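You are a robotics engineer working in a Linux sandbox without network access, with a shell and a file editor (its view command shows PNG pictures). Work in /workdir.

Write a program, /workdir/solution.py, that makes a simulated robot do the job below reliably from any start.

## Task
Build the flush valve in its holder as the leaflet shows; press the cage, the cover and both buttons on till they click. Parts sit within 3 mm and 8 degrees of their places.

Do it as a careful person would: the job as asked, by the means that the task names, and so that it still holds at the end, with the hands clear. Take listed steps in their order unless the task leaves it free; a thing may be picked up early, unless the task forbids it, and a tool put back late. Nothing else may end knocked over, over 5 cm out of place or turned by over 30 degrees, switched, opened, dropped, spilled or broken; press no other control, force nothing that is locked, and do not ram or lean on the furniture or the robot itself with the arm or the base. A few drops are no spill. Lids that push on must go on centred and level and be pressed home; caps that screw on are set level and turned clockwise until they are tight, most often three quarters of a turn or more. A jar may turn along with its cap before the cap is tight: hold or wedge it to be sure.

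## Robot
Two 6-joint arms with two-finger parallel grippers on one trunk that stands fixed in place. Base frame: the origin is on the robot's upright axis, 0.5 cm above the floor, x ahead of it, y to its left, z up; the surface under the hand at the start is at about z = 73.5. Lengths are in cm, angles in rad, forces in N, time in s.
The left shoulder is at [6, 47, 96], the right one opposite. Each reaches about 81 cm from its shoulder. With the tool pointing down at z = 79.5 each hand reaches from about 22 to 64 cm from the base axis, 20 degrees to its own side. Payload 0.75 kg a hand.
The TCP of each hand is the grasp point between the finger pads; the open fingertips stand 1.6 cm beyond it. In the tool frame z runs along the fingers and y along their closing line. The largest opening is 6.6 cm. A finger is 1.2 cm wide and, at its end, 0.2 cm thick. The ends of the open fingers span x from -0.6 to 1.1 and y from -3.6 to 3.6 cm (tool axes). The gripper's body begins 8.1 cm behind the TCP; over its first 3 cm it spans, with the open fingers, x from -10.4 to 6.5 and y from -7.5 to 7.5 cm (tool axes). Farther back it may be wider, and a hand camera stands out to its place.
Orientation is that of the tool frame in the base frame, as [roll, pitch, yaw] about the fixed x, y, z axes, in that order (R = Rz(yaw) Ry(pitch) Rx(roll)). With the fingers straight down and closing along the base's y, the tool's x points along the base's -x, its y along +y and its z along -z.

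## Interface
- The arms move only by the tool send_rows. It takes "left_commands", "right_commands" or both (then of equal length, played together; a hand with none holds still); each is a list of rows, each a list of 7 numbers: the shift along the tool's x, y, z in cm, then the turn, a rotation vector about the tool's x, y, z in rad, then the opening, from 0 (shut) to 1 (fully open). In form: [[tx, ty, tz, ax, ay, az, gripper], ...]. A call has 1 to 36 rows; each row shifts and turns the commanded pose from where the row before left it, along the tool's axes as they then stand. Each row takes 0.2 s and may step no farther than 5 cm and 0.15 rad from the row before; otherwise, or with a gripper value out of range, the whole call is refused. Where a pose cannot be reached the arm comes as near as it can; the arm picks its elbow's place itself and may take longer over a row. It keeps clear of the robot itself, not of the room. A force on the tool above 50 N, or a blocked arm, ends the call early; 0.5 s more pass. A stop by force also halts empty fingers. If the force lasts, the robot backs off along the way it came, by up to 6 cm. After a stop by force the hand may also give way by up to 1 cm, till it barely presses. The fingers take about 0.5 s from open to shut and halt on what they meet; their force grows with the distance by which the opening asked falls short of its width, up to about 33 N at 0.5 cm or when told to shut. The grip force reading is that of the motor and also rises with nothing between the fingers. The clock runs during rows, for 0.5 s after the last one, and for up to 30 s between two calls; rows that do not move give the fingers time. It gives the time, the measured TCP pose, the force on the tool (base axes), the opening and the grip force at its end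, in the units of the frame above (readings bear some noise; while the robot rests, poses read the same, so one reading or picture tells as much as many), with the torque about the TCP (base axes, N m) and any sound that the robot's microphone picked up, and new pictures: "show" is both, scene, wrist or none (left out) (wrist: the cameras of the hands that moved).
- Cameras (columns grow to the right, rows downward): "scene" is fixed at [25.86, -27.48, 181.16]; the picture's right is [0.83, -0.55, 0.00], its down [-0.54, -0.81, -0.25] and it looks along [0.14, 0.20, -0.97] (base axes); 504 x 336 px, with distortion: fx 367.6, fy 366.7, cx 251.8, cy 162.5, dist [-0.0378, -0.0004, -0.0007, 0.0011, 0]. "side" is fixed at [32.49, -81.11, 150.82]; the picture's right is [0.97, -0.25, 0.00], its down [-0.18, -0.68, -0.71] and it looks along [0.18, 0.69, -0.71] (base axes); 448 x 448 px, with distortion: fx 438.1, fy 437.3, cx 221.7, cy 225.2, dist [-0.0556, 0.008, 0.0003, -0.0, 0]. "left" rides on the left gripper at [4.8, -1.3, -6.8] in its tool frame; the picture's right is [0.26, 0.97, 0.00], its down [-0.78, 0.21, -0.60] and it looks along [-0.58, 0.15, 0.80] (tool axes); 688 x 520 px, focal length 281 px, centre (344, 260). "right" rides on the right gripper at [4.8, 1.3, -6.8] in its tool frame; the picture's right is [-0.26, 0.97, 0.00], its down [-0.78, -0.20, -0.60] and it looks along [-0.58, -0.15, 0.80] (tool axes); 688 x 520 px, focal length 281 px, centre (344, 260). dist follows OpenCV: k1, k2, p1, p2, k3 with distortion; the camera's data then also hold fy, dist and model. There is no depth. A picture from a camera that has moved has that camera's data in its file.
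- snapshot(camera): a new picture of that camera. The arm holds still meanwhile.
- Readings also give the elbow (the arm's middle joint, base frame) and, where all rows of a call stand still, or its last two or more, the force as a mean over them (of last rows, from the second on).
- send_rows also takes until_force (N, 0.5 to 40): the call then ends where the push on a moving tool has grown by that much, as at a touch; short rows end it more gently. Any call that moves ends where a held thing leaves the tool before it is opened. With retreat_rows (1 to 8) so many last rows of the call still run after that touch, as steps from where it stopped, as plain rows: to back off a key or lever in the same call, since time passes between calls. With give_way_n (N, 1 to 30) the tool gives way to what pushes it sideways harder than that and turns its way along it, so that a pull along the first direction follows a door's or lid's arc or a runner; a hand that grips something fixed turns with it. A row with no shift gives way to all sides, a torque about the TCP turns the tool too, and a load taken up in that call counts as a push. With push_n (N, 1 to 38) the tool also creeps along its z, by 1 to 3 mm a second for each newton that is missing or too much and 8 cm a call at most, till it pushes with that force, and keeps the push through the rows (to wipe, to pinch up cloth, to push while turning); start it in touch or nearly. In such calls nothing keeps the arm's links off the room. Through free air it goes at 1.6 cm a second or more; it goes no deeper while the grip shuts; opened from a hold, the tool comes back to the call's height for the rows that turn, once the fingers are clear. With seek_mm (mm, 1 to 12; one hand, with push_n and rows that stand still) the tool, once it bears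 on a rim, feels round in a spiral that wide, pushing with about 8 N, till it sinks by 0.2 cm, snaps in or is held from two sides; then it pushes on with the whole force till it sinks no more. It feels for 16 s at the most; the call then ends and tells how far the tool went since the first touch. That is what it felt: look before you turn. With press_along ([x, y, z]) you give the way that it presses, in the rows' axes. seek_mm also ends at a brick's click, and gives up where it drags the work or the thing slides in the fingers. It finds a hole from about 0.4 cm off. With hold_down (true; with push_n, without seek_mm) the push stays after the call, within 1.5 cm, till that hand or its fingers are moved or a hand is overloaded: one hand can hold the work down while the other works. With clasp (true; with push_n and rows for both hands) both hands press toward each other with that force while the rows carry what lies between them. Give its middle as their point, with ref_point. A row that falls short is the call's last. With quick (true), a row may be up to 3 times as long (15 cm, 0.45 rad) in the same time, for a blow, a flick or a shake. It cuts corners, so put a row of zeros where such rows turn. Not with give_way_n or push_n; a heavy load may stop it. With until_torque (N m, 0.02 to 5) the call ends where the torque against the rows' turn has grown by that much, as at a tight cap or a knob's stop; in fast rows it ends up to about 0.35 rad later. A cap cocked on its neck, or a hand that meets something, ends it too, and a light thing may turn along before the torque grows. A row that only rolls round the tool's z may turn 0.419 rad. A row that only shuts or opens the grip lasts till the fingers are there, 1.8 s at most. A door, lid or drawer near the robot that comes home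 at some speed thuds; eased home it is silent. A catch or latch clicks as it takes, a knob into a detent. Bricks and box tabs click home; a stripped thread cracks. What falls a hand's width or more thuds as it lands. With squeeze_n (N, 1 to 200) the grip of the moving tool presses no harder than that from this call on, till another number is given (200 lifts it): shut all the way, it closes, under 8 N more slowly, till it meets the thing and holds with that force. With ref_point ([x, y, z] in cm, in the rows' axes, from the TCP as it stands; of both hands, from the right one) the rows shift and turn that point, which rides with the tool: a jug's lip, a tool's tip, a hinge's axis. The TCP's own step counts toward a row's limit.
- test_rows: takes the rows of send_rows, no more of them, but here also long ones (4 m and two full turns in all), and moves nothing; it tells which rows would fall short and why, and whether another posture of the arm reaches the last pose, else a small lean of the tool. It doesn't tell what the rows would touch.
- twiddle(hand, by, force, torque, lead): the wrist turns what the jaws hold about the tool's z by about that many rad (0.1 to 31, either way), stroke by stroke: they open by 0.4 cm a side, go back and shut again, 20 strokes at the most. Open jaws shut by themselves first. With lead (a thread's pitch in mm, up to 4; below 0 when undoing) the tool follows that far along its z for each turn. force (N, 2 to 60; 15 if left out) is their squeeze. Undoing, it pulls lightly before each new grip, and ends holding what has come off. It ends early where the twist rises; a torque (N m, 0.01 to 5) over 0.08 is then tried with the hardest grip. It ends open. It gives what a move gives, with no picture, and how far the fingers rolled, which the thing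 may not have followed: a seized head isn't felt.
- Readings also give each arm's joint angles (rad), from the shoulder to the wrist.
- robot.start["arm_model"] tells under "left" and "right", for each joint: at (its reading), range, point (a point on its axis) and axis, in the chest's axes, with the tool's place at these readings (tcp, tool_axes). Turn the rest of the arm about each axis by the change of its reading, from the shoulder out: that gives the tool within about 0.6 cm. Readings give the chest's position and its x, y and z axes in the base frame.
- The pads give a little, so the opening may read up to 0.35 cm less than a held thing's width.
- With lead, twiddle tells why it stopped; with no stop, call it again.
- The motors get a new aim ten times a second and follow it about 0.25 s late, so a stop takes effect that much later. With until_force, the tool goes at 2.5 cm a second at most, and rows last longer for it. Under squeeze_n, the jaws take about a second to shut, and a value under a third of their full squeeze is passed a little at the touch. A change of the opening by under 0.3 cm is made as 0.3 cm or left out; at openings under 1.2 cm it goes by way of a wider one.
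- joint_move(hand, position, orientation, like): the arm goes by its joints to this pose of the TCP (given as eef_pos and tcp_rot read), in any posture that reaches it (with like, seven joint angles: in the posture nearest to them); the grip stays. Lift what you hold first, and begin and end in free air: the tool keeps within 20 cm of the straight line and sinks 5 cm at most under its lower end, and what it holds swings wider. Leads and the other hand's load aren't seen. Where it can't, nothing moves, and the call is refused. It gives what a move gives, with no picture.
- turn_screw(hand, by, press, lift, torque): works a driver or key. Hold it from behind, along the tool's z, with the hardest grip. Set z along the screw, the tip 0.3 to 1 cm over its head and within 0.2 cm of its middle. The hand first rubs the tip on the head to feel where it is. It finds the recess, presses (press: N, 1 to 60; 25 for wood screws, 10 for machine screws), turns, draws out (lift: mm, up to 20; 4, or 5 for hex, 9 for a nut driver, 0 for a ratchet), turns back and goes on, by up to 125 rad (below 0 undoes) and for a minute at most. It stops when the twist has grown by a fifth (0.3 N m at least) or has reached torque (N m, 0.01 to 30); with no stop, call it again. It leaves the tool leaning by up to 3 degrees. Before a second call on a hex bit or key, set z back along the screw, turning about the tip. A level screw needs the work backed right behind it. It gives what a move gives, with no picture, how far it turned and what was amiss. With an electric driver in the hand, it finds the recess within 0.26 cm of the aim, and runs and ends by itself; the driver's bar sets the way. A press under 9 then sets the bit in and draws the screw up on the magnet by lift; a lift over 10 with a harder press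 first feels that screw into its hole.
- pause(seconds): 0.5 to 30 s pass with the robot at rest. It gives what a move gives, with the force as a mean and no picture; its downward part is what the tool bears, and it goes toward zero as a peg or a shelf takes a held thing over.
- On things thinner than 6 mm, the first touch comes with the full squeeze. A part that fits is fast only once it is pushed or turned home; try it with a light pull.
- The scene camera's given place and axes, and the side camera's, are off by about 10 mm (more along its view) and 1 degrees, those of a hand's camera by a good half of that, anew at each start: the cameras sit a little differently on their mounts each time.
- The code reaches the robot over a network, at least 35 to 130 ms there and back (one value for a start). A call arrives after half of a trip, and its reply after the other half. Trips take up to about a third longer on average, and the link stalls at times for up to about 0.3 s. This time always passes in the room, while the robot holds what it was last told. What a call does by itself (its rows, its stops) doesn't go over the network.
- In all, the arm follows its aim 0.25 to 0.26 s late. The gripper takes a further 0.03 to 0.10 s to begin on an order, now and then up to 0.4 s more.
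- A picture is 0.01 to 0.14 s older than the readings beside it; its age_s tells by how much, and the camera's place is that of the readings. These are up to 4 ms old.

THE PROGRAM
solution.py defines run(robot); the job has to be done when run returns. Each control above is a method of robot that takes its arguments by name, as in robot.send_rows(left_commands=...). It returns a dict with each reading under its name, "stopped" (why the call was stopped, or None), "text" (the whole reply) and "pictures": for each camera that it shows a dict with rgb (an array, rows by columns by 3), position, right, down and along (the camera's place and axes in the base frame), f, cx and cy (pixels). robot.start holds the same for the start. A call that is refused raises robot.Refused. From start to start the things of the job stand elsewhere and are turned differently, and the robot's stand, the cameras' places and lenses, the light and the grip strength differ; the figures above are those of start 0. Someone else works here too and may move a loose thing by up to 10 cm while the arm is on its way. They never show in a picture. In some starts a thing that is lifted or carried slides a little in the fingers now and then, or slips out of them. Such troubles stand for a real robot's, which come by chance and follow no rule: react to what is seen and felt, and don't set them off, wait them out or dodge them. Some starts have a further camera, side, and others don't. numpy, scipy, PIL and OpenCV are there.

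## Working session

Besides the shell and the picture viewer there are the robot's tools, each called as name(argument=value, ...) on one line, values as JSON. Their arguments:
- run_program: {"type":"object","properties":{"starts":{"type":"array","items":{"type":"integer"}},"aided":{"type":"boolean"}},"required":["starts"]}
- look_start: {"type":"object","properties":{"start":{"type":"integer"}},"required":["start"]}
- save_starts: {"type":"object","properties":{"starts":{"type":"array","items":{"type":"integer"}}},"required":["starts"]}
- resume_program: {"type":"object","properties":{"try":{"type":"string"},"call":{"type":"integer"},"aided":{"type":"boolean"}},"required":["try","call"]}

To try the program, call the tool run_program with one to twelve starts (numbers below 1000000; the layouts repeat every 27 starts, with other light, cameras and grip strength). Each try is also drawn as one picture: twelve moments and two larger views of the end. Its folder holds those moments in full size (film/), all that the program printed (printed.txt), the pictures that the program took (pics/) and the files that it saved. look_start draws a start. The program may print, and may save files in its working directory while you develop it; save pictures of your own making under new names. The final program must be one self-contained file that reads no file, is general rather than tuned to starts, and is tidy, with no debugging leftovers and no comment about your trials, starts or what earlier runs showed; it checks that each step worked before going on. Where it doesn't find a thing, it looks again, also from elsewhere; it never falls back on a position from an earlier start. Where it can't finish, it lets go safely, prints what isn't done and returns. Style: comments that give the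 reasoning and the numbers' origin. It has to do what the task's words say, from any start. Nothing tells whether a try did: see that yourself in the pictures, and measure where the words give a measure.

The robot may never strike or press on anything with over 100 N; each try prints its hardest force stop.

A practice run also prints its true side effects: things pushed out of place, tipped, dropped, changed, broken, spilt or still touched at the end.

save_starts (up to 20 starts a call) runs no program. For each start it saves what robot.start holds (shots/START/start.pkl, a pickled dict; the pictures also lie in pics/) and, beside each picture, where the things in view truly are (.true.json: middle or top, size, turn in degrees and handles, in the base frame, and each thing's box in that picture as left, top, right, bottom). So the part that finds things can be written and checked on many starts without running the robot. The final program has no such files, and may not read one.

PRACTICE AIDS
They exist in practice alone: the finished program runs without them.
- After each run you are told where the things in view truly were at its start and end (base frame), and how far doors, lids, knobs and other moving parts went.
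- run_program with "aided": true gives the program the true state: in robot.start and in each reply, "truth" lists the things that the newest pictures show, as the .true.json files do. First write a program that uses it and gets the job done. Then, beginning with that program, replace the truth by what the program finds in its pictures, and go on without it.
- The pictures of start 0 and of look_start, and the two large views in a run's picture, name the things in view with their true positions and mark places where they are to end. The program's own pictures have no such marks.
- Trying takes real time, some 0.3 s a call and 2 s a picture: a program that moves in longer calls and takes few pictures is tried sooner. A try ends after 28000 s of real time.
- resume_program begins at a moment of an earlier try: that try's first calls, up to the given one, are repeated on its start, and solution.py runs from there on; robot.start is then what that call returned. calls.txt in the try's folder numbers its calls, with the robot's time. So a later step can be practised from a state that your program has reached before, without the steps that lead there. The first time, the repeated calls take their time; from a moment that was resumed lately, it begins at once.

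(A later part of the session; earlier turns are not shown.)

```bash
cd /workdir && cat src/g_sight.py
```

```text
from f_world import *  #DEV


# ---------------------------------------------------------------------------
# Reading a picture: following what is known, and recognising what is not.
# ---------------------------------------------------------------------------
def grown(mask, border=0):
    """A mask made one pixel wider all round."""
    return cv2.dilate(mask.astype(np.uint8), np.ones((3, 3)), borderValue=border) > 0


def leading(guesses, most):
    """The best few of some guesses, which begin with their scores."""
    guesses = sorted(guesses, key=lambda guess: -guess[0])[:most]
    return [guess for guess in guesses if guess[0] > max(guesses[0][0] - 0.2, 0.3)]


class Sight:
    """What one picture adds to the world."""

    def __init__(self, world, picture, side):
        self.world, self.picture, self.side, self.camera = world, picture, side, side + " camera"
        self.readings = [(side, world.joints[side], world.gap[side]) for side in SHOULDER]
        self.fits, self.seen, self.riddles = {}, set(), []

    def again(self):
        """Takes the world's arms back to the moment of this picture, to read it anew."""
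        for reading in self.readings:
            self.world.read_arm(*reading)
        return Sight(self.world, self.picture, self.side)

    def read(self, search=False, fingers=False):
        if fingers:
            # The mount is least sure along the view, where an error isn't a mere shift of the outline.
            along = self.world.value[self.camera][:3, 2]
            self.follow(self.side, [np.r_[along * depth, 0, 0, 0, 0] for depth in (0, -0.8, 0.8, -1.6, 1.6)])
        doubted = set(self.world.missing)
        self.review()
        if search:
            # What failed to show from one side and shows from another may lie on another face than believed.
            for name in sorted(doubted & self.seen):
                self.confirm(PARTS[name])
            self.search()

    def solids(self, without=()):
        back = inverse(self.world.pose(self.camera))
        return [(shape, back @ T, scale) for name, (shape, T, scale) in self.world.solids().items()
                if name not in without]

    def fit(self, name, shape, others, step=np.zeros(7)):
        world = self.world
        T, J = world.seen_from(self.camera, name)
        # Only what lies near the line of sight can hide it or stand behind it.
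        line = apply(T, shape.middle)
        others = [(s, P, scale) for s, P, scale in others
                  if length(np.cross(apply(P, s.middle), unit(line)))
                  < s.radius + 2 + 1.3 * shape.radius * length(apply(P, s.middle)) / length(line)]
        solid = shape, T, 1 if name in SHOULDER else world.scale
        return Fit(self.picture, solid, others, world.pose(self.camera)[2, :3], J @ world.cov @ J.T, step)

    def accept(self, name, fit):
        self.world.learn(self.world.seen_from(self.camera, name)[1], fit)
        self.seen.add(name)
        self.fits[name] = fit

    def follow(self, name, steps=(np.zeros(7),)):
        """Refines a known pose, starting from each of some guesses. Gives the best fit, taken or not."""
        shape = SHAPES.get(name) or hand_shapes(self.world.gap[name])[0]
        others = self.solids({name} | self.world.missing)
        fit = max((self.fit(name, shape, others, step) for step in steps), key=lambda f: f.merit)
        # An outline laid on the wrong edges seldom finds 0.4 of its own; the right ones give 0.6 to 0.9.
        if fit.merit > (0.6 if name in self.world.missing else 0.4):
            self.accept(name, fit)
        return fit

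    def follow_held(self, name):
        """Follows a part in a hand from several guesses, since its edges have like ones close beside them."""
        # A spin of 3.5 degrees lays one edge of a cage's rib on the next.
        steps = [np.eye(7)[5] * spin * DEG for spin in ((0, -3.5, 3.5) if PARTS[name].folds else (0,))]
        if self.world.parent[name] != self.side:
            # The other hand's camera judges distance by size alone. It may have missed
            # a slide between the pads of 1 mm, or a pivot of the long pipe by 2 degrees.
            A, pivot = adjoint(inverse(self.world.value[name]) @ frame(PAD)), SHAPES[name].height * DEG / 6
            self.world.loosen(name, A @ spread((0.1, 0, 0.1), (0, pivot, 0)) @ A.T)
            steps += [np.r_[A[:, 4] * pivot * k, 0] for k in (-1.5, 1.5)]
        return self.follow(name, steps)

    def review(self):
        """Follows all known things, those that look largest first. Loose ones that fail to show go missing."""
        world = self.world
        eye = world.pose(self.camera)[:3, 3]
        for name in sorted(world.things, key=lambda n: length(world.pose(n)[:3, 3] - eye) / SHAPES[n].radius):
            self.fits[name] = fit = self.follow_held(name) if world.parent[name] in SHOULDER else self.follow(name)
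            if name in self.seen:
                world.missing.discard(name)
            elif world.loose(name) and fit.amount > 40 and fit.support < 0.25 and length(fit.solid[1][:3, 3]) < 45:
                world.missing.add(name)

    def guess(self, name, T, doubt, others, parent=None):
        """Tries a part at a pose, without learning from it."""
        self.world.put("guess", T, doubt, parent)
        return self.fit("guess", SHAPES[name], others)

    def mark_score(self, fit):
        """How plainly a button shows the mark of the face that should be in view: its dot or its pocket."""
        shape, T, scale = fit.placed
        height = fit.edges.local[:, 2]
        mark = (height == shape.height) | (height < 0)
        score = 0.5 * (fit.found[mark].mean() - 0.5) if fit.support and mark.any() else 0
        # The dot is mostly 0.4 to 0.9 darker, in log brightness, than the face all round it.
        rim = shape.points[shape.points[:, 2] == shape.height] * scale
        pixels = self.picture.project(np.array([apply(T, rim * (r, r, 1)) for r in (0.5, 1.45)]))
        rgb = cv2.remap(self.picture.rgb, pixels.astype(np.float32), None, cv2.INTER_LINEAR)
        inner, outer = np.log(rgb.mean(-1) + 8)
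        return score + (T[:3, 2] @ unit(T[:3, 3]) < -0.3) * np.clip(np.percentile(outer - inner, 10) - 0.25, 0, 0.25)

    def confirm(self, part):
        """Checks a loose part against its look-alikes: itself turned or on another face, or the other button."""
        world, name = self.world, part.name
        if not world.loose(name) or name in world.missing or self.fits[name].amount < 20:
            return
        T, others = world.pose(name), self.solids({name} | world.missing)
        level = T[:3, 2 if abs(T[2, 2]) < 0.8 else 0]
        # Once a button has been in the hand, it can only be mistaken for the other one where that one lies.
        kinds = [p for p in PARTS.values() if p is part or p.boxy and part.boxy and world.loose(p.name) and (
            name not in world.handled or p.name in world.things and length(offset(T, world.pose(p.name))[:3]) < 2)]
        rivals = [(kind, kind.resting(rot_z(yaw) @ rest, apply(T, part.shape.middle * world.scale), world.scale))
                  for kind in kinds for rest in kind.rests
                  for yaw in np.arctan2(level[1], level[0]) + np.arange(4) * 90 * DEG]
        rivals += [(part, T @ spin) for spin in part.false_spins if part.folds > 1 or abs(T[2, 2]) > 0.99]
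        propped = world.propped(part, T)
        if propped and not part.reversible:
            rivals.append((part, T @ about(part.shape.skin.mean(0) * world.scale, rot_x(np.pi))))

        def score(rival):
            kind, pose = rival
            # The filter has bent the camera's place by a millimetre or two to suit what it believes.
            fit = self.guess(kind.name, pose, world.footing(kind, pose, 0.3, 8 * DEG) + spread(0.15, 0), others)
            # Standing upright is likeliest, and a button's mark settles the matter.
            mark = self.mark_score(fit) if kind.boxy else 0
            return fit.merit + 0.06 * (tilt_of(pose) < 0.1) + 0.04 * (pose is T) + mark + propped * fit.detail

        kind, pose = max([(part, T)] + rivals, key=score)
        if kind is not part or length(offset(T, part.turned_like(pose, T))[3:]) > 0.25:
            note("confirm", name, tilt_of(T) / DEG, score((part, T)), kind.name, tilt_of(pose) / DEG, score((kind, pose)))  #DEV
            world.missing = (world.missing | {name}) - {kind.name}
            self.enter(kind.name, pose, world.missing)
        if self.fits[name].merit < 0.45 and self.fits[name].amount > 40:
            world.missing.add(name)

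    def ground(self):
        """The rays of every second pixel, where they meet the table's plane, and which do so in reach."""
        C = self.world.pose(self.camera)
        columns, rows = np.meshgrid(*(np.arange(0, n, 2) for n in self.picture.size))
        rays = self.picture.rays(np.c_[columns.ravel(), rows.ravel()]).reshape(*rows.shape, 3)
        way = rays @ C[:3, :3].T
        spots = C[:3, 3] + way * C[2, 3] / np.maximum(-way[..., 2:], 1e-3)
        near = np.min([length(spots[..., :2] - T[:2, 3]) for T in SHOULDER.values()], 0) < 85
        return rays, spots, near & (length(spots - C[:3, 3]) < 70) & (spots[..., 0] > 10)

    def colours(self):
        """For every second pixel: log colour, the table's colour there, and whether the robot hides it."""
        rays, spots, near = self.ground
        robot = first_hit(self.solids(PARTS), rays.reshape(-1, 3))[1].reshape(near.shape) >= 0
        robot = grown(grown(robot))
        image = np.log(cv2.GaussianBlur(self.picture.rgb.astype(np.float32), (0, 0), 1)[::2, ::2] + 8) @ OPPONENT.T
        # Most of what is in reach is bare table; its shade drifts slowly over the picture.
        usable = near & ~robot
        middle = usable & (np.abs(spots[..., 0] - 45) < 22)
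        table = np.zeros_like(image) + np.median(image[middle if middle.any() else ~robot], 0)
        for tolerance in (0.07, 0.05, 0.04):
            step = image - table
            bare = (usable & (length(step[..., 1:]) < tolerance) & (np.abs(step[..., 0]) < 0.35)).astype(np.float32)
            table += (cv2.GaussianBlur(step * bare[..., None], (0, 0), 10)
                      / (cv2.GaussianBlur(bare, (0, 0), 10)[..., None] + 0.01))
        return image, table, robot

    def covered(self):
        """Which pixels aren't bare table. A shadow darkens the table but keeps its hue."""
        image, table, _ = self.colours
        step = image - table
        contrast = np.max([length(step[..., 1:]) / 0.075, step[..., 0] / 0.3, step[..., 0] / -0.8], 0)
        # The blurred fringe of a strong colour doesn't count.
        return contrast > np.maximum(1, 0.35 * cv2.dilate(contrast, np.ones((3, 3))))

    def backdrop(self):
        """Which pixels show something far wider than any part: the leaflet, the floor, a wall."""
        rays, spots, _ = self.ground
        labels = cv2.connectedComponents((~self.covered & ~self.colours[2]).astype(np.uint8))[1]
        wide = (labels == 0) | (np.bincount(labels.ravel())[labels] < 1500)
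        depth = length(spots - self.world.pose(self.camera)[:3, 3]) / length(rays)
        # A disc of this radius (in pixels of the half-size picture) is too wide for the holder.
        radius = 7.0 * self.picture.f / 2 / np.minimum(depth, 60)
        cores = cv2.distanceTransform(wide.astype(np.uint8), cv2.DIST_L2, 5) > radius
        return wide & (cv2.distanceTransform((~cores).astype(np.uint8), cv2.DIST_L2, 5) < radius + 2)

    def blobs(self, known):
        """The patches that are neither table, robot nor a known thing, the largest first.

        With each come the pixels that can't tell, and whether most of its outline is in view.
        """
        rays, spots, near = self.ground
        solids = self.solids([name for name in self.world.solids() if name not in known])
        robot, things = self.colours[2], grown((first_hit(solids, rays.reshape(-1, 3))[1] >= 0).reshape(near.shape))
        mask = ~grown(~grown(self.covered & ~(robot | things | self.backdrop)))
        labels = cv2.connectedComponents(mask.astype(np.uint8))[1]
        rim = mask & grown(~mask, border=1)
        # The shares of an outline that may be lost to the robot or the frame, to the backdrop and to other things.
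        losses = ((grown(robot, border=1), 0.15), (grown(self.backdrop), 0.33), (grown(things), 0.5))
        eye, found = self.world.pose(self.camera)[:3, 3], []
        for label in np.flatnonzero(np.bincount(labels.ravel())[1:] > 15) + 1:
            blob = labels == label
            # Its size square to the line of sight: from a button's end face up to the holder, in cm2.
            area = np.sum((length(spots[blob] - eye) * 2 / self.picture.f) ** 2 / length(rays[blob]) ** 3)
            loss = max(lost[blob & rim].mean() / most for lost, most in losses)
            if near[blob].mean() > 0.5 and 1.5 < area < 400 and loss < 2:
                found.append((area, blob, robot | things, loss < 1))
        return [entry[1:] for entry in sorted(found, key=lambda entry: -entry[0])]

    def spots_under(self, cells, height):
        """Where the lines of sight through some of every second pixel come down to a height."""
        C = self.world.pose(self.camera)
        way = self.picture.rays(2 * np.atleast_2d(cells)) @ C[:3, :3].T
        return C[:3, 3] + way * (height - C[2, 3]) / np.minimum(way[:, 2:], -1e-3)

    def oddness(self, part, pixels):
        """How unlike a part's colour some pixels are; its own give up to about 0.3."""
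        image, table, _ = self.colours
        brightness = np.percentile(image[pixels][:, 0] - table[pixels][:, 0], 70) + np.log(BACKDROP).mean()
        colour = OPPONENT @ part.shape.colour
        return np.hypot(length(muted(np.median(image[pixels][:, 1:], 0)) - muted(colour[1:])),
                        (brightness - colour[0]) * (0.1 if part.shape.shiny else 0.3))

    def outline_match(self, part, R, blob, hidden, propped):
        """Lays a part, turned by R, under a blob. Gives the overlap of the outlines, and the pose."""
        C, scale = self.world.pose(self.camera), self.world.scale
        cells = np.argwhere(blob)[:, ::-1]
        # A coarse grid over the blob and as much again round it.
        half = np.ptp(cells, axis=0).max() * 0.8 + 3
        steps = np.linspace(-half, half, 32)
        grid = np.stack(np.meshgrid(steps, steps), -1).reshape(-1, 2) + (cells.min(0) + cells.max(0)) / 2
        index = tuple(np.clip(np.round(grid).astype(int), 0, np.array(blob.shape[::-1]) - 1).T[::-1])
        shown = self.picture.holds(2 * grid, 0) & ~hidden[index]
        before_backdrop = shown & self.backdrop[index]
        shown &= ~before_backdrop
        inside, rays = blob[index] & shown, self.picture.rays(2 * grid)
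        height = apply(part.resting(R, UP, scale), part.shape.middle * scale)[2]
        spot = target = self.spots_under(cells.mean(0), height)[0]
        for _ in range(2 if shown.all() else 5):
            T = part.resting(R, spot, scale)
            hit = first_hit([(part.shape, inverse(C) @ T, scale)], rays)[1] == 0
            if not 0.4 < np.sum(hit & shown) / max(inside.sum(), 1) < 3:
                return 0.0, T
            spot = spot + target - self.spots_under(grid[hit & shown].mean(0), height)[0]
        # What is hidden counts half against the match; but a part is bound to overlap what it leans on.
        union = np.sum((hit & shown) | inside) + (0.1 if propped else 0.5) * np.sum(hit & ~shown & ~before_backdrop)
        return np.sum(hit & inside) / union, T

    def guesses_filling(self, blob, hidden, names, propped=False):
        """The likeliest parts and poses that would fill a blob, as (score, name, pose)."""
        found = []
        for part in (PARTS[name] for name in names):
            odd = self.oddness(part, blob)
            for k, turns in enumerate(part.attitudes(20 * DEG, propped) if odd < 0.42 else ()):
                tries = []
                for R in turns:
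                    if len(tries) < 5 or any(overlap for overlap, _ in tries):
                        tries.append(self.outline_match(part, R, blob, hidden, propped))
                # Things stand upright more often than not.
                unlikely = odd + 0.1 * (k > 0 or propped)
                found += [(overlap - unlikely, part.name, T) for overlap, T in tries if overlap > 0.45]
        return leading(found, 16)

    def guesses_propped(self, blob, hidden):
        """A part that fell may lean on another thing; whatever in the blob has another hue is taken for that."""
        hues, found = muted(self.colours[0][..., 1:]), []
        for name in sorted(self.world.missing & self.world.handled):
            prop = blob & (length(hues - muted(OPPONENT[1:] @ SHAPES[name].colour)) > 0.3)
            if prop.sum() < 0.8 * blob.sum():
                found += self.guesses_filling(blob & ~prop, hidden | prop, [name], propped=True)
        return found

    def guesses_within(self, blob, hidden, names):
        """Parts that touch in the picture make one blob, so each is slid to where it lies within that."""
        back, scale, found = inverse(self.world.pose(self.camera)), self.world.scale, []
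        cells = np.argwhere(blob)[:, ::-1]
        cells = cells[np.all(cells % int(1 + np.sqrt(len(cells) / 400)) == 0, 1)]
        # Bare table where the part should be counts heavily against it; beyond the frame nothing can be told.
        worth = np.pad(np.where(grown(blob), 1, np.where(hidden | self.backdrop, 0, -3)), 1)
        for name in names:
            part, guesses = PARTS[name], []
            skin = part.shape.skin[::1 + len(part.shape.skin) // 150] * scale
            for k, turns in enumerate(part.attitudes(10 * DEG)):
                for R in turns:
                    T = part.resting(R, np.zeros(2), scale)
                    spots = self.spots_under(cells, apply(T, part.shape.middle * scale)[2]) * (1, 1, 0)
                    pixels = self.picture.project(apply(back @ T, skin) + (spots @ back[:3, :3].T)[:, None]) / 2
                    columns, rows = np.clip(np.round(pixels).astype(int), -1, blob.shape[::-1]).T
                    values = worth[rows + 1, columns + 1]
                    best = values.mean(0).argmax()
                    inside = values[:, best] > 0
                    area = cv2.contourArea(cv2.convexHull(pixels[best].astype(np.float32))) * inside.mean()
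                    # What looks smaller than 32 px square would find some edges that fit in any clutter.
                    if area > max(16 ** 2, 0.2 * blob.sum()) and values[:, best].mean() > 0.5:
                        odd = self.oddness(part, (rows[inside, best], columns[inside, best]))
                        score = values[:, best].mean() - odd - 0.1 * (k > 0) - 0.3 * max(1 - area / blob.sum(), 0)
                        guesses.append((score, name, frame(spots[best]) @ T))
            found += leading(guesses, 6)
        return found

    def recognise(self, guesses, names):
        """The guess that the picture's edges bear out best, if any, as (score, name, pose)."""
        others, found = self.solids(names), [(0, 0, None, None)]
        for score, name, T in guesses:
            fit = self.guess(name, T, self.world.footing(PARTS[name], T, 0.3, 12 * DEG), others)
            score = 0.5 * score + fit.merit
            # Right guesses score 1 to 1.3.
            if score > 0.95:
                found.append((score + fit.detail, score, name, T))
        return max(found, key=lambda entry: entry[0])[1:]

    def search(self, close=False):
        """Looks for the missing parts among what the known ones don't explain.

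        A part that is partly hidden, or only fills some of a blob, is easily mistaken; that takes a close look.
        """
        world, tried, eye = self.world, [], self.world.pose(self.camera)[:3, 3]
        while world.missing:
            unseen = [name for name in PARTS if name in world.missing or world.loose(name) and name not in self.seen]
            blobs = self.blobs([name for name in world.things if name not in unseen])
            for blob, hidden, whole in blobs:
                # Close looks are taken from up to 34 cm; what they show farther off is no clearer than before.
                near = close and np.median(length(self.ground[1][blob] - eye)) < 42
                if not (whole or near) or any(np.sum(blob & old) > 0.8 * np.sum(blob | old) for old in tried):
                    continue
                tried.append(blob)
                guesses = self.guesses_filling(blob, hidden, unseen)
                if near:
                    guesses += self.guesses_within(blob, hidden, unseen)
                if near and whole:
                    guesses += self.guesses_propped(blob, hidden)
                score, name, T = self.recognise(guesses, unseen)
                if close and name: note("within", name, score, T[:3, 3], tilt_of(T) / DEG)  #DEV
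                # A part that is believed to lie elsewhere needs a better score than it had.
                if name and (name in world.missing or score > world.trust[name] + 0.05):
                    self.enter(name, T, unseen)
                    world.trust[name] = score
                    world.missing.discard(name)
                    self.confirm(PARTS[name])
                    break
            else:
                # What stays unexplained is worth a closer look, twice so if it was seen whole.
                self.riddles = [np.median(self.ground[1][blob], 0)
                                for blob, _, whole in blobs for _ in range(1 + whole)]
                return

    def enter(self, name, T, unseen):
        """Enters a new find. Its place came from this picture, so it says nothing about the camera's."""
        world = self.world
        world.put(name, T, world.footing(PARTS[name], T, 0.3, 12 * DEG))
        fit = self.fit(name, SHAPES[name], self.solids({name, *unseen}))
        world.put(name, T, world.footing(PARTS[name], T, 1.2, 12 * DEG))
        world.loosen(name, world.footing(PARTS[name], T, 10, 0))
        J = world.seen_from(self.camera, name)[1]
        fit.pull = np.linalg.solve(np.eye(7) + fit.information @ (J @ world.cov @ J.T + fit.slack),
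                                   fit.information @ fit.step + fit.pull)
        self.accept(name, fit)
```

```bash
cd /workdir && cat src/l_job.py
```

```text
from k_fit import *  #DEV


# ---------------------------------------------------------------------------
# The job: fetch, fit, check; after a setback, look afresh and go on.
# ---------------------------------------------------------------------------
class Lost(Exception):
    """The job can't go on."""


def askew_poses(part, place, entry):
    """The ways in which a part may hang on its first lead-in, which is that high over its place."""
    ways = rot_z(np.arange(12) * 30 * DEG)[:, 0]
    # A short ring can hang on the tip of its rod at a tilt at which other parts fall off.
    tilts = np.arange(12, 80 if part.shape.height < 3 < part.entries[0] else 40, 12) * DEG
    poses = [place @ frame(entry * UP + shift * way) for shift in (1, 2) for way in ways]
    poses += [place @ frame(entry * UP, turn(tilt * way)) for tilt in tilts for way in ways]
    # The whole valve can lean by up to 10 degrees, on the rim of its flange.
    return poses + [about(4 * np.cross(way, UP) + FLANGE, turn(tilt * DEG * way)) @ place
                    for tilt in (5, 10) for way in ways]


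class Job:
    def __init__(self, robot):
        self.robot, self.world = robot, World()
        self.planner = Planner(self.world)
        self.arms = {}
        for side in SHOULDER:
            self.arms[side] = Arm(robot, self.planner, self.arms, side)
        self.scout = Scout(self.world, self.planner, self.arms)
        self.fitted, self.tried = set(), set()

    def sits_right(self, part, leeway=1):
        """The task allows 3 mm and 8 degrees; a little of that is kept for the measurement."""
        if self.world.parent[part.name] != part.carrier or part.clicks and part.name not in self.world.clicked:
            return False
        error = misfit(self.world, part)
        return length(error[:3]) < 0.27 * leeway and length(error[3:]) < 7 * DEG * leeway

    def wants_push(self, part):
        """Whether a part that can be pressed from above stands square in its last lead-in."""
        if not part.top or self.world.parent[part.name] != part.carrier:
            return False
        error, entry = misfit(self.world, part), part.entries[-1] * self.world.scale
        return length(error[:2]) < 0.4 and error[2] < entry - 0.25 and length(error[3:]) < 8 * DEG

    def locate(self, part):
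        """Finds a part if it is missing, and sees to what it may have upset."""
        world = self.world
        if not self.scout.find({part.name}):
            if part.name == world.in_work:
                self.seek_on_valve(part)
            raise Lost("it is nowhere to be seen") if part.name in world.missing else Setback("it is on the valve")
        if part.guide and part.name in self.tried and length(misfit(world, part)[:2]) > 2 * OVER_PLACE:
            # It has fallen off the valve, or was taken off again; the part that it met may have gone along.
            self.tried.remove(part.name)
            self.seek_on_valve(PARTS[part.guide])
            if not self.complete(PARTS[part.guide]):
                raise Lost(f"the {part.guide} is out of its place")
            world.in_work = part.name

    def approach(self, part):
        """Plans a grip and brings the open hand before the part, until a close look agrees with the plan."""
        world, planner = self.world, self.planner
        for _ in range(6):
            self.locate(part)
            move = planner.next_move(part)
            if move is None:
                for arm, T in self.scout.closer(world.pose(part.name)[:3, 3], 20):
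                    arm.move_to(T)
                    arm.look(search=True).confirm(part)
                if not world.loose(part.name):
                    # It may only seem to be on the valve, so the table is searched first.
                    self.write_off(part.name)
                raise Setback("no grip reaches it")
            arm, before = self.arms[move.side], world.pose(part.name)
            arm.opening = planner.opening(move.kind.half_widths[move.grip]) / WIDEST
            if not arm.try_move(backed_off(before @ planner.grips(move.kind)[move.grip], 1.2)):
                # Either end of the way may be the tight one.
                planner.shun(move)
                arm.back_off(0.5)
                raise Setback("the way to it is blocked")
            arm.look(search=True).confirm(part)
            change = offset(before, part.turned_like(world.pose(part.name), before))
            if part.name not in world.missing and length(change * (1, 1, 1, 5, 5, 5)) < 1.2:
                return arm, move
            note("moved", part.name in world.missing, change)  #DEV
        raise Setback("it doesn't show clearly")

    def pick(self, arm, part, move):
        world = self.world
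        hold, width = self.planner.grips(move.kind)[move.grip], 2 * move.kind.half_widths[move.grip] * world.scale
        start = world.pose(part.name)

        def target():
            tool = part.turned_like(world.pose(part.name), start) @ hold
            return raised(tool, max(0.15 - lowest(tool, hand_shapes(arm.gap)[0].corners).min(), 0))

        arm.slide(backed_off(target(), 0.45), 1.5)
        arm.settle(backed_off(target(), 0.4), within=0.2)
        arm.slide(target(), 0.6)
        if arm.look().fits[part.name].merit < 0.4:
            arm.sight.confirm(part)
        if part.name in world.missing or length(offset(arm.pose, target())) > 1:
            arm.back_off()
            raise Setback("it isn't between the fingers")
        arm.settle(target(), within=0.12)
        # 200 lifts the limit. Rubber is held lightly, so that it stays round; a wide disc folds at about 8 N.
        arm.shut(200 if not part.rubber else 10 if width < 3 else 3)
        note("gap", arm.gap, "expected", width, arm.reply[arm.side + "_gripper_force"])  #DEV
        # The pads give by up to 3.5 mm. A part that is taken askew turns toward the pads.
        if not (width / 4 if move.kind.askew[move.grip] else width - 0.5) < arm.gap < width + 0.3:
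            arm.set_gap(width + SPARE)
            arm.back_off()
            self.write_off(part.name)
            raise Setback("the fingers missed it")
        # Closing has brought it to the middle between the pads, and square to them.
        held = inverse(arm.pose) @ part.turned_like(world.pose(part.name), start)
        point = apply(held @ hold, PAD)
        across = unit(held[:3, :2] @ (hold[:2, 1] if part.boxy else held[1, :2]))
        held = frame((0, -point[1], 0)) @ about(point, swing(across, (0, 1, 0))) @ held
        world.put(part.name, held, np.zeros((6, 6)), arm.side)
        world.handled.add(part.name)

    def set_down(self, arm, part, T=None):
        """Puts a held part on the table, at the pose T or wherever it is left most upright."""
        world = self.world
        T = self.planner.refuge(arm.side, part) if T is None else T
        if T is None:
            raise Setback("there is no room to put it down")
        arm.move_to(raised(T, 4) @ inverse(world.value[part.name]))
        arm.check_hold(0.1, 2 * DEG)
        tool = part.turned_like(T, world.pose(part.name)) @ inverse(world.value[part.name])
        arm.slide(raised(tool, 0.7))
        arm.settle(raised(tool, 0.5), within=0.2)
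        arm.slide(raised(tool, -0.1), 0.3, push=1)
        arm.let_go(None)
        if not part.at_rest(T):
            # It was let go leaning, and has tipped onto one face or another.
            return self.write_off(part.name)
        T = part.resting(T[:3, :3], apply(T, part.shape.middle * world.scale), world.scale)
        world.put(part.name, T, world.footing(part, T, 0.4, 6 * DEG))

    def write_off(self, name):
        self.world.hand_over(name, None)
        self.world.missing.add(name)
        self.world.clicked.discard(name)

    def spot_on_valve(self, part):
        """Looks for a part that was let go over its place; it may have slid down, tipped or fallen off."""
        world, name = self.world, part.name
        last, entry, clicked = world.value[name], part.entries[0] * world.scale, name in world.clicked
        T = inverse(world.pose(part.carrier)) @ part.turned_like(place_of(world, part), world.pose(name))
        doubt = spread((0.08, 0.08, 0.2), (2 * DEG, 2 * DEG, 3 * DEG))
        world.put(name, last, doubt, part.carrier)
        jostle(world)
        sights = [arm.look() for arm in self.arms.values()]

        def tried_at(pose, doubt):
            return [sight.guess(name, pose, doubt, sight.solids({name}), part.carrier) for sight in sights]

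        slid = [last, *(T @ frame(np.outer(np.arange(0, entry + 0.4, 0.4), UP)))]
        merit, enough = max(sight.fits[name].credit for sight in sights), 0.48
        # Upright edges match at any height, so a part that seems sunk too far, or locked too high, is checked too.
        pending = self.wants_push(part) and not clicked and misfit(world, part)[2] > -0.27
        for poses, doubt in ((slid, 4 * doubt), (askew_poses(part, T, entry), spread(0.5, 7 * DEG))):
            if merit < 0.6 or poses is slid and not (self.sits_right(part) or pending):
                fits = [tried_at(pose, doubt) for pose in poses]
                merits = np.array([[fit.credit for fit in pair] for pair in fits])
                note("choose", len(merits), merits.max(1).argsort()[::-1][:4], np.sort(merits.max(1))[::-1][:4] * 10)  #DEV
                # The clearer view counts double. Without a click, the part has most likely stayed where it was.
                scores = merits.sum(1) + merits.max(1)
                scores[0] += 0.25 * (poses is slid and not clicked)
                k, best = scores.argmax(), merits[scores.argmax()].argmax()
                if poses is slid or merits[k, best] > merit:
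                    # Among so many askew poses, one may well match fairly by chance.
                    merit, enough = merits[k, best], enough if poses is slid else 0.58
                    world.put(name, poses[k] @ nudge(fits[k][best].step), doubt, part.carrier)
                    for sight in (sights[best], sights[1 - best]):
                        sight.follow(name)
        check_axis(world, part, sights)
        # One view of a few edges is easily fooled; both together give the right pose 0.55 or more.
        pair = tried_at(world.value[name], spread(0.2, 3 * DEG))
        together = np.average([fit.credit for fit in pair], weights=[1 + fit.amount for fit in pair])
        note("placed", np.array([s.fits[name].merit * 10 for s in sights]), misfit(world, part) / np.repeat([.1, DEG], 3), together)  #DEV
        # The dark holder's empty recess passes for the black gasket with a merit of up to 0.56.
        doubtful = merit < (0.58 if name == "gasket" else 0.5) or together < enough or misfit(world, part)[2] < -0.7
        if merit < 0.4 or doubtful and not clicked:
            self.write_off(name)

    def watch(self, point):
        """Turns both hands' cameras on a point of the valve; gives the arms that got there."""
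        arms = []
        for arm in self.arms.values():
            post = self.planner.vantage(arm.side, point, BESIDE_FINGERS, (20, 24, 28), (30, 20, 40),
                                        [other.pose for other in arms])
            arm.opening = 1.0
            # The first arm sends the second one back, which then comes to its post from its own side.
            if post is not None and arm.try_move(post, margin=0 if arms else np.inf):
                arms.append(arm)
        return arms

    def seek_on_valve(self, part):
        world, place = self.world, place_of(self.world, part)
        self.watch(apply(place, part.shape.middle))
        if world.loose(part.name):
            world.put(part.name, inverse(world.pose(part.carrier)) @ place, np.zeros((6, 6)), part.carrier)
        world.missing.discard(part.name)
        self.spot_on_valve(part)

    def press(self, part):
        move = self.planner.next_press(part)
        if move is None:
            raise Setback("no hand reaches its top")
        # Should another press be needed, it comes from another side.
        self.planner.shun(move)
        Fitting(self.arms[move.side], part, move).run_from_above()
        self.spot_on_valve(part)

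    def advance(self, part):
        """Takes a part once, and fits it or sets it down for a better grip."""
        arm, move = self.approach(part)
        try:
            self.pick(arm, part, move)
        except Setback:
            self.planner.shun(move)
            raise
        if not move.threaded:
            arm.slide(raised(arm.pose, 3.5))
        arm.check_hold(0.12, 3 * DEG)
        if not move.final:
            return self.set_down(arm, part, move.end)
        self.tried.add(part.name)
        Fitting(arm, part, move).run()
        arm.let_go(part.carrier)
        self.spot_on_valve(part)

    def recover(self):
        """Empties both hands: what is on its way in stays there, anything else goes back on the table."""
        world = self.world
        for arm in self.arms.values():
            if arm.held:
                part = PARTS[arm.held]
                error = misfit(world, part)
                astray = length(error[:2]) if part.name == world.in_work else np.inf
                above = error[2] > part.entries[0] * world.scale - part.bite + 0.15
                free = arm.gripping and not arm.jammed and part.name not in world.clicked
                if free and (astray > OVER_PLACE or above):
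                    with contextlib.suppress(Blocked):
                        arm.slide(raised(arm.pose, 2))
                    self.set_down(arm, part)
                elif astray < 3 * OVER_PLACE:    # A hand that slips off a part skids on by some centimetres.
                    arm.let_go(part.carrier)
                    self.spot_on_valve(part)
                else:
                    arm.let_go(None)
                    self.write_off(part.name)

    def fetch_early(self, part):
        """Brings a part out from behind the holder, if the valve is going to bar the way to it."""
        for _ in range(5):
            try:
                self.recover()
                if part.name in self.world.handled:
                    self.scout.find({part.name})
                if part.name not in self.world.things or not self.planner.shadowed(part):
                    return
                note("== early", part.name)  #DEV
                self.advance(part)
            except Lost:
                return
            except Exception as setback:
                print(f"{part.name}: {setback}")
                if not isinstance(setback, Setback): note(traceback.format_exc())  #DEV
                note("SETBACK", part.name, setback)  #DEV

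    def complete(self, part):
        """Works on one part until it sits right; tells whether it does."""
        self.world.in_work = part.name
        self.fitted.discard(part.name)
        note("==", part.name)  #DEV
        presses = 0
        for tries_left in range(16, -1, -1):
            try:
                self.recover()
                if any(arm.jammed for arm in self.arms.values()):
                    raise Lost("an arm keeps running into something")
                if part.name in self.world.missing and not self.world.loose(part.name):
                    self.seek_on_valve(part)
                if self.sits_right(part):
                    self.fitted.add(part.name)
                    return True
                if part.clicks and self.sits_right(part, leeway=2):
                    # What has clicked is locked, and must not be forced.
                    print(f"{part.name}: it seems to have locked a little off its place")
                    return True
                # If three presses from above don't help, it is taken and squared up again.
                presses = (presses + 1) % 4 if self.wants_push(part) else 0
                if tries_left:
                    (self.press if presses else self.advance)(part)
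            except Lost as reason:
                print(f"{part.name}: {reason}")
                return False
            except Exception as setback:    # Whatever the trouble, a fresh look is the way on.
                print(f"{part.name}: {setback}")
                if not isinstance(setback, Setback): note(traceback.format_exc())  #DEV
                note("SETBACK", part.name, setback)  #DEV
        return False

    def inspect(self, parts):
        """A last look from either side at parts that are still in the open and may have been nudged."""
        world = self.world
        for part in parts:
            world.loosen(part.name, spread(0.05, DEG))
        sights = [arm.look() for arm in self.watch(world.pose("cover")[:3, 3])]
        for name in (part.name for part in parts):
            fits = [sight.fits[name] for sight in sights if sight.fits[name].amount > 40]
            note("inspect", name, np.array([fit.merit * 10 for fit in fits]), misfit(world, PARTS[name]) / np.repeat([.1, DEG], 3))  #DEV
            if fits and max(fit.support for fit in fits) < 0.3:
                self.write_off(name)

    def build(self):
        self.scout.survey(self.robot.start)
        self.scout.find(set(PARTS))
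        if "holder" in self.world.missing:
            raise Lost("the holder is nowhere to be seen")
        for k, part in enumerate(STEPS):
            # Only these parts add much to the valve's height or width.
            if part.name in ("seat", "cage", "pipe"):
                for later in STEPS[k + 1:]:
                    self.fetch_early(later)
            if not self.complete(part):
                return
        # The funnel and the buttons are the only parts that nothing holds down.
        self.inspect(STEPS[-3:])
        for part in STEPS[-3:]:
            self.complete(part)

    def finish(self):
        """Puts down whatever is held and draws both hands back; one may first have to make room for another."""
        steps = [self.recover] + [arm.park for arm in self.arms.values()]
        for _ in range(3):
            done = 0
            for step in steps:
                    step()
                    done += 1
            if done == len(steps):
                return


def run(robot):
    job = Job(robot)
    try:
        job.build()
    except Exception as reason:    # The hands must be emptied and drawn back whatever went wrong.
        print(f"Stopped: {reason}")
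    finally:
        job.finish()
    left = [part.name for part in STEPS if part.name not in job.fitted]
    print("Not fitted: " + ", ".join(left) if left else "The valve is built.")
```

```bash
cd /workdir && ls runs | tail -15 && cat dev/lg && tail -n 25 runs/*050*502*/printed.txt | cut -c1-170
```

```text
049_start488
049_start489
049_start490
050_start491
050_start492
050_start493
050_start494
050_start495
050_start496
050_start497
050_start498
050_start499
050_start500
050_start501
050_start502
#!/bin/bash
# lg RUN FROM TO [exclude regex]
awk -v a=$2 -v b=$3 '$1>=a && $1<=b' $(ls -d /workdir/runs/*$1 | tail -1)/log.txt | grep -Ev "${4:-zzzz}" | cut -c1-${W:-150}
gasket: it isn't between the fingers
DROP cage
cage: it has left the fingers
DROP big button
big button: it has left the fingers
big button: it doesn't go in
DROP small button
small button: it has left the fingers
small button: it seems to have locked a little off its place
small button: it seems to have locked a little off its place
Not fitted: small button
985 sim 1442.20 real 3030.99 pictures 322
```

```bash
cd /workdir && cat src/f_world.py
```

```text
from e_parts import *  #DEV


# ---------------------------------------------------------------------------
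# What is believed about the room: one Kalman filter over the arms' errors, the
# cameras' mounts, the kit's scale and every part's pose. Its frame is the base
# frame lowered onto the table top.
# ---------------------------------------------------------------------------
# What is left of a tool's error once its arm's constant errors are known.
PLAY = spread(0.05, 0.15 * DEG)


class World:
    """Named poses, each given in its parent's frame, and named numbers, with one covariance."""

    def __init__(self):
        self.value, self.parent, self.slot, self.prior = {}, dict.fromkeys(PARTS), {}, {}
        self.joints, self.gap = {}, {}
        self.missing, self.trust = set(PARTS), dict.fromkeys(PARTS, 1.0)
        # A click that is heard is put down to the part in work.
        self.in_work, self.clicked, self.handled = None, set(), set()
        self.cov = np.zeros((0, 0))
        self.put("scale", np.ones(1), np.eye(1) * 0.04 ** 2)
        # The description puts the table at about 73.5, give or take a centimetre or so.
        self.put("robot", frame(-73.5 * UP), spread((0, 0, 1.2), 0))
        for side, shoulder in SHOULDER.items():
            self.put(side + " shoulder", shoulder, spread((0.4, 0.3, 0.15), 0.3 * DEG), "robot")
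            self.put(side + " offsets", np.zeros(6), spread(0.5 * DEG, 3 * DEG))
            self.put(side, frame(), PLAY, side + " shoulder")

    @property
    def scale(self):
        return self.value["scale"][0]

    @property
    def things(self):
        return [name for name in PARTS if name in self.value]

    def loose(self, name):
        return name != "holder" and self.parent[name] is None

    def skin(self, names):
        """Surface points of some things, about 7 mm apart."""
        return np.concatenate([np.empty((0, 3))] + [apply(self.pose(name), SHAPES[name].skin * self.scale)
                                                    for name in self.things if name in names])

    def propped(self, part, T):
        """Whether a part may have fallen against another thing, if it lies at this pose."""
        if part.name not in self.handled:
            return False
        others = KDTree(self.skin(set(PARTS) - self.missing - {part.name}))
        return not part.at_rest(T) or others.query(apply(T, part.shape.skin * self.scale))[0].min() < 0.8

    def footing(self, part, T, shift, angle):
        """The doubt about a part on the table: it may be shifted, turned or rolled, but it touches.

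        One that fell may also lean on a neighbour, or lie on the holder's plate, 6 mm higher.
        """
        lift, lean = (0.4, 10 * DEG) if self.propped(part, T) else (0.02, 0.004)
        A = adjoint(inverse(T) @ frame(apply(T, part.shape.middle)))
        rolls = part.folds in (0, 4)
        return A @ spread((shift, shift, lift), (lean, lean, angle)) @ A.T + spread(0, UP * angle * rolls)

    def put(self, name, value, cov, parent=None):
        """Sets an unknown afresh, forgetting what was known of it."""
        if name not in self.slot:
            self.slot[name] = slice(len(self.cov), len(self.cov) + len(cov))
            self.cov = np.pad(self.cov, (0, len(cov)))
        self.value[name], self.parent[name], self.prior[name] = value, parent, cov
        self.loosen(name, cov, keep=0)

    def loosen(self, name, cov, keep=1.0):
        slot = self.slot[name]
        self.cov[slot] *= keep
        self.cov[:, slot] *= keep
        self.cov[slot, slot] += cov

    def start_over(self):
        """Keeps all values, but is only twice as sure of each as when it was first set."""
        for name, cov in self.prior.items():
            self.loosen(name, cov / 4, keep=0)

    def read_arm(self, side, q, gap):
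        """Takes new readings; the play is a new one once the joints have turned by some 15 degrees."""
        keep = np.exp(-length(q - self.joints.get(side, q)) / 0.25)
        self.value[side] = nudge(keep * offset(frame(), self.value[side]))
        self.loosen(side, (1 - keep ** 2) * PLAY, keep)
        self.joints[side], self.gap[side] = q, gap

    def locate(self, name):
        """A frame's pose, and how it is nudged by a change of each unknown."""
        if name is None:
            return frame(), np.zeros((6, len(self.cov)))
        T, J = self.locate(self.parent[name])
        if name in SHOULDER:
            q = self.joints[name] + self.value[name + " offsets"]
            T, J = T @ tool_at(q), adjoint(inverse(tool_at(q))) @ J
            J[:, self.slot[name + " offsets"]] += jacobian(q)
        J = adjoint(inverse(self.value[name])) @ J
        J[:, self.slot[name]] += np.eye(6)
        return T @ self.value[name], J

    def pose(self, name):
        return self.locate(name)[0]

    def hand_over(self, name, parent):
        """Lets a thing ride on another parent from now on, where it is."""
        (T, J), (P, K) = self.locate(name), self.locate(parent)
        self.value[name], self.parent[name] = inverse(P) @ T, parent
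        change = np.eye(len(self.cov))
        change[self.slot[name]] = J - adjoint(inverse(T) @ P) @ K
        self.cov = change @ self.cov @ change.T

    def relabel(self, name, motion):
        """Swaps a part's frame for another in which the part looks the same."""
        self.value[name] = self.value[name] @ motion
        slot, A = self.slot[name], adjoint(inverse(motion))
        self.cov[slot] = A @ self.cov[slot]
        self.cov[:, slot] = self.cov[:, slot] @ A.T

    def seen_from(self, camera, name):
        """A thing's pose in a camera, and how a Fit's seven unknowns depend on those of the filter."""
        (T, J), (C, K) = self.locate(name), self.locate(camera)
        J = np.r_[J - adjoint(inverse(T) @ C) @ K, np.zeros((1, len(self.cov)))]
        J[6, self.slot["scale"]] = name not in SHOULDER
        return inverse(C) @ T, J

    def learn(self, J, fit):
        reach = self.cov @ J.T
        change = reach @ fit.pull
        self.cov -= reach @ np.linalg.solve(np.eye(7) + fit.information @ (J @ reach + fit.slack),
                                            fit.information) @ reach.T
        self.cov = (self.cov + self.cov.T) / 2
        # The filter is linear: correcting an arm by an angle leaves errors of about its square, 40 cm out.
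        bend = sum(np.sum(change[self.slot[side + " offsets"]] ** 2) for side in SHOULDER)
        for name, value in self.value.items():
            step = change[self.slot[name]]
            self.value[name] = value @ nudge(step) if value.ndim == 2 else value + step
            if value.ndim == 2 and self.parent[name] in (None, "robot"):
                self.loosen(name, spread(40 * bend, bend))

    def tool_at(self, side, q):
        """Where the tool truly is when the joints read q."""
        return self.pose(side + " shoulder") @ tool_at(q + self.value[side + " offsets"]) @ self.value[side]

    def joints_for(self, side, T):
        """What the joints read when the tool truly is at T."""
        T = inverse(self.pose(side + " shoulder")) @ T @ inverse(self.value[side])
        return joints_for(T) - self.value[side + " offsets"]

    def solids(self):
        """Everything that can hide something, by name: shape, pose and scale."""
        found = {name: (SHAPES[name], self.pose(name), self.scale) for name in self.things}
        for side, q in self.joints.items():
            fingers, rest, _ = hand_shapes(self.gap[side])
            links = self.pose(side + " shoulder") @ np.array(joint_frames(q))
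            found.update({side: (fingers, self.pose(side), 1), side + " hand": (rest, self.pose(side), 1),
                          side + " upper arm": (LINK, links[1], 1), side + " forearm": (LINK, links[2], 1)})
        return found
```

```bash
cd /workdir && W=170 dev/lg 050_start502 930 990 | tail -70
```

```text
931 settle 1 [0.8 0.8 1.4] [0.1 -0.2 0. ] drift [0. 0.2 -1.5 -0.1 0.7 0.4]
935 plan small button left tilt 50 stops 0 costs 1.31 2.96
938 #307 l 2
940 settle 1 [1.6 -1. 1.7] [0.2 0.2 0.4] drift [0.3 -0. -0.7 0.2 -0.6 0.1]
942 #308 l 1
942 settle 0 [0.5 -0. 0.3] [-0.3 0.2 0.1] drift [0.3 0. -0.7 0. -0.5 0.3]
943 gap 3.21 expected 3.25 23.80
945 #309 l 2 small button:0.71/1.2
945 travel room 1.04 3.31 1.04
948 #310 l 4 small button:0.83/0.9
948 in hand change [0. 0. -0.1 -0.7 -1.2 0.6] 3.21
949 #311 r 12 small button:0.62/1.4
949 error [1.8 6. 35.6 1.2 -0.3 0.1] [1.5 6.2 35.7 0.6 -1.5 -0.2]
950 sink 0 [-0.7 0.3 25.1 0.1 0.4 -0.1] [2.3, -1.3, 0.1] 3.21
951 sink 0 [-1.4 -2.3 11.3 -0.7 0.6 -0.1] [-3.7, -0.4, 0.9] 3.21
952 #312 l 5 small button:0.69/1.0
953 #313 r 12 small button:0.62/1.0
953 error [-1.4 -2.3 11.3 -0.7 0.6 -0.1] [-1.4 -2.3 11. -1.3 -0.2 -0.4]
957 settle 3 [-0.5 1.2 0.8] [-0. -0.1 -0.1] drift [0.5 -0.4 -0.2 -0.4 -0.5 0.4]
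958 sink 0 [-0.8 0.1 3. -0.1 -0.1 0.3] [0.4, -0.2, 3.8] 3.21
959 sink 1 [0.6 1.5 3.2 0.1 -0.3 0.2] [-5.0, 2.2, 3.2] 3.21
960 sink 4 [0.3 0.3 2.7 -0. -0.4 -0. ] [3.3, -1.3, 11.4] 3.21
962 #314 l 5 small button:0.74/4.1
962 in hand change [-1.7 1.1 -3. 0.6 5. 0.8] 3.21
963 #315 r 12 small button:0.57/1.7
963 error [0.2 0.2 2.7 0. -0.4 -0.1] [-3.7 1.4 0.6 0.9 4.8 0.4]
964 sink 0 [-2.9 4. 1.4 0.2 -0.2 0.5] [0.1, 0.3, 3.2] 3.21
965 sink 4 [-3. 3.8 1. -0. -0.3 0.6] [-2.0, 2.6, 8.8] 3.21
966 sink 8 [-3. 3.6 0.7 -0. 0. 0.5] [-5.3, 4.7, 11.0] 3.21
967 sink 12 [-2.7 4.1 0.7 0.2 0. 0.2] [-5.5, 6.0, 13.9] 3.21
968 sink 15 [-3.4 2.8 0.1 0. -0.1 0.5] [-0.4, 1.7, 19.9] 3.21
969 sink 16 [-3.3 2.9 0.2 0.1 0.2 0.1] [-5.7, 4.9, 17.4] 3.21
970 !! {'heard': 'snap'}
970 sink 19 [-3.4 1.9 -0.8 0. 0. 0. ] [-4.0, 3.2, 24.8] 3.21
972 #316 l 5 big button:0.64/4.6 small button:0.83/0.8
972 in hand change [0.3 -0. 0. -0.4 -1.6 0.3] 3.21
973 #317 r 12 small button:0.65/1.8
973 error [-3.2 1.7 -0.8 -0.1 0. 0.1] [-1.3 1.8 -0.5 -0.1 -2.4 0.9]
977 #318 l 5
978 #319 r 12
978 choose 4 [1 0 3 2] [7.5 7.2 7.2 7. ]
978 placed [7.8 5.2] [3.5 0.7 -1.4 0.5 -2.7 0.5] 0.75
982 #320 l 10
983 #321 r 11
983 inspect funnel [8.9 8.7] [0.7 1. 0.3 -0.3 -0.6 -0. ]
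983 inspect big button [8.2 8.5] [-0. -0.2 -0.4 -0.6 -0.3 0.2]
983 inspect small button [7.1 4.1] [2.6 0.5 -1.2 1. -3.2 2. ]
983 == funnel
983 == big button
983 == small button
985 sim 1442.20 real 3030.99 pictures 322
```

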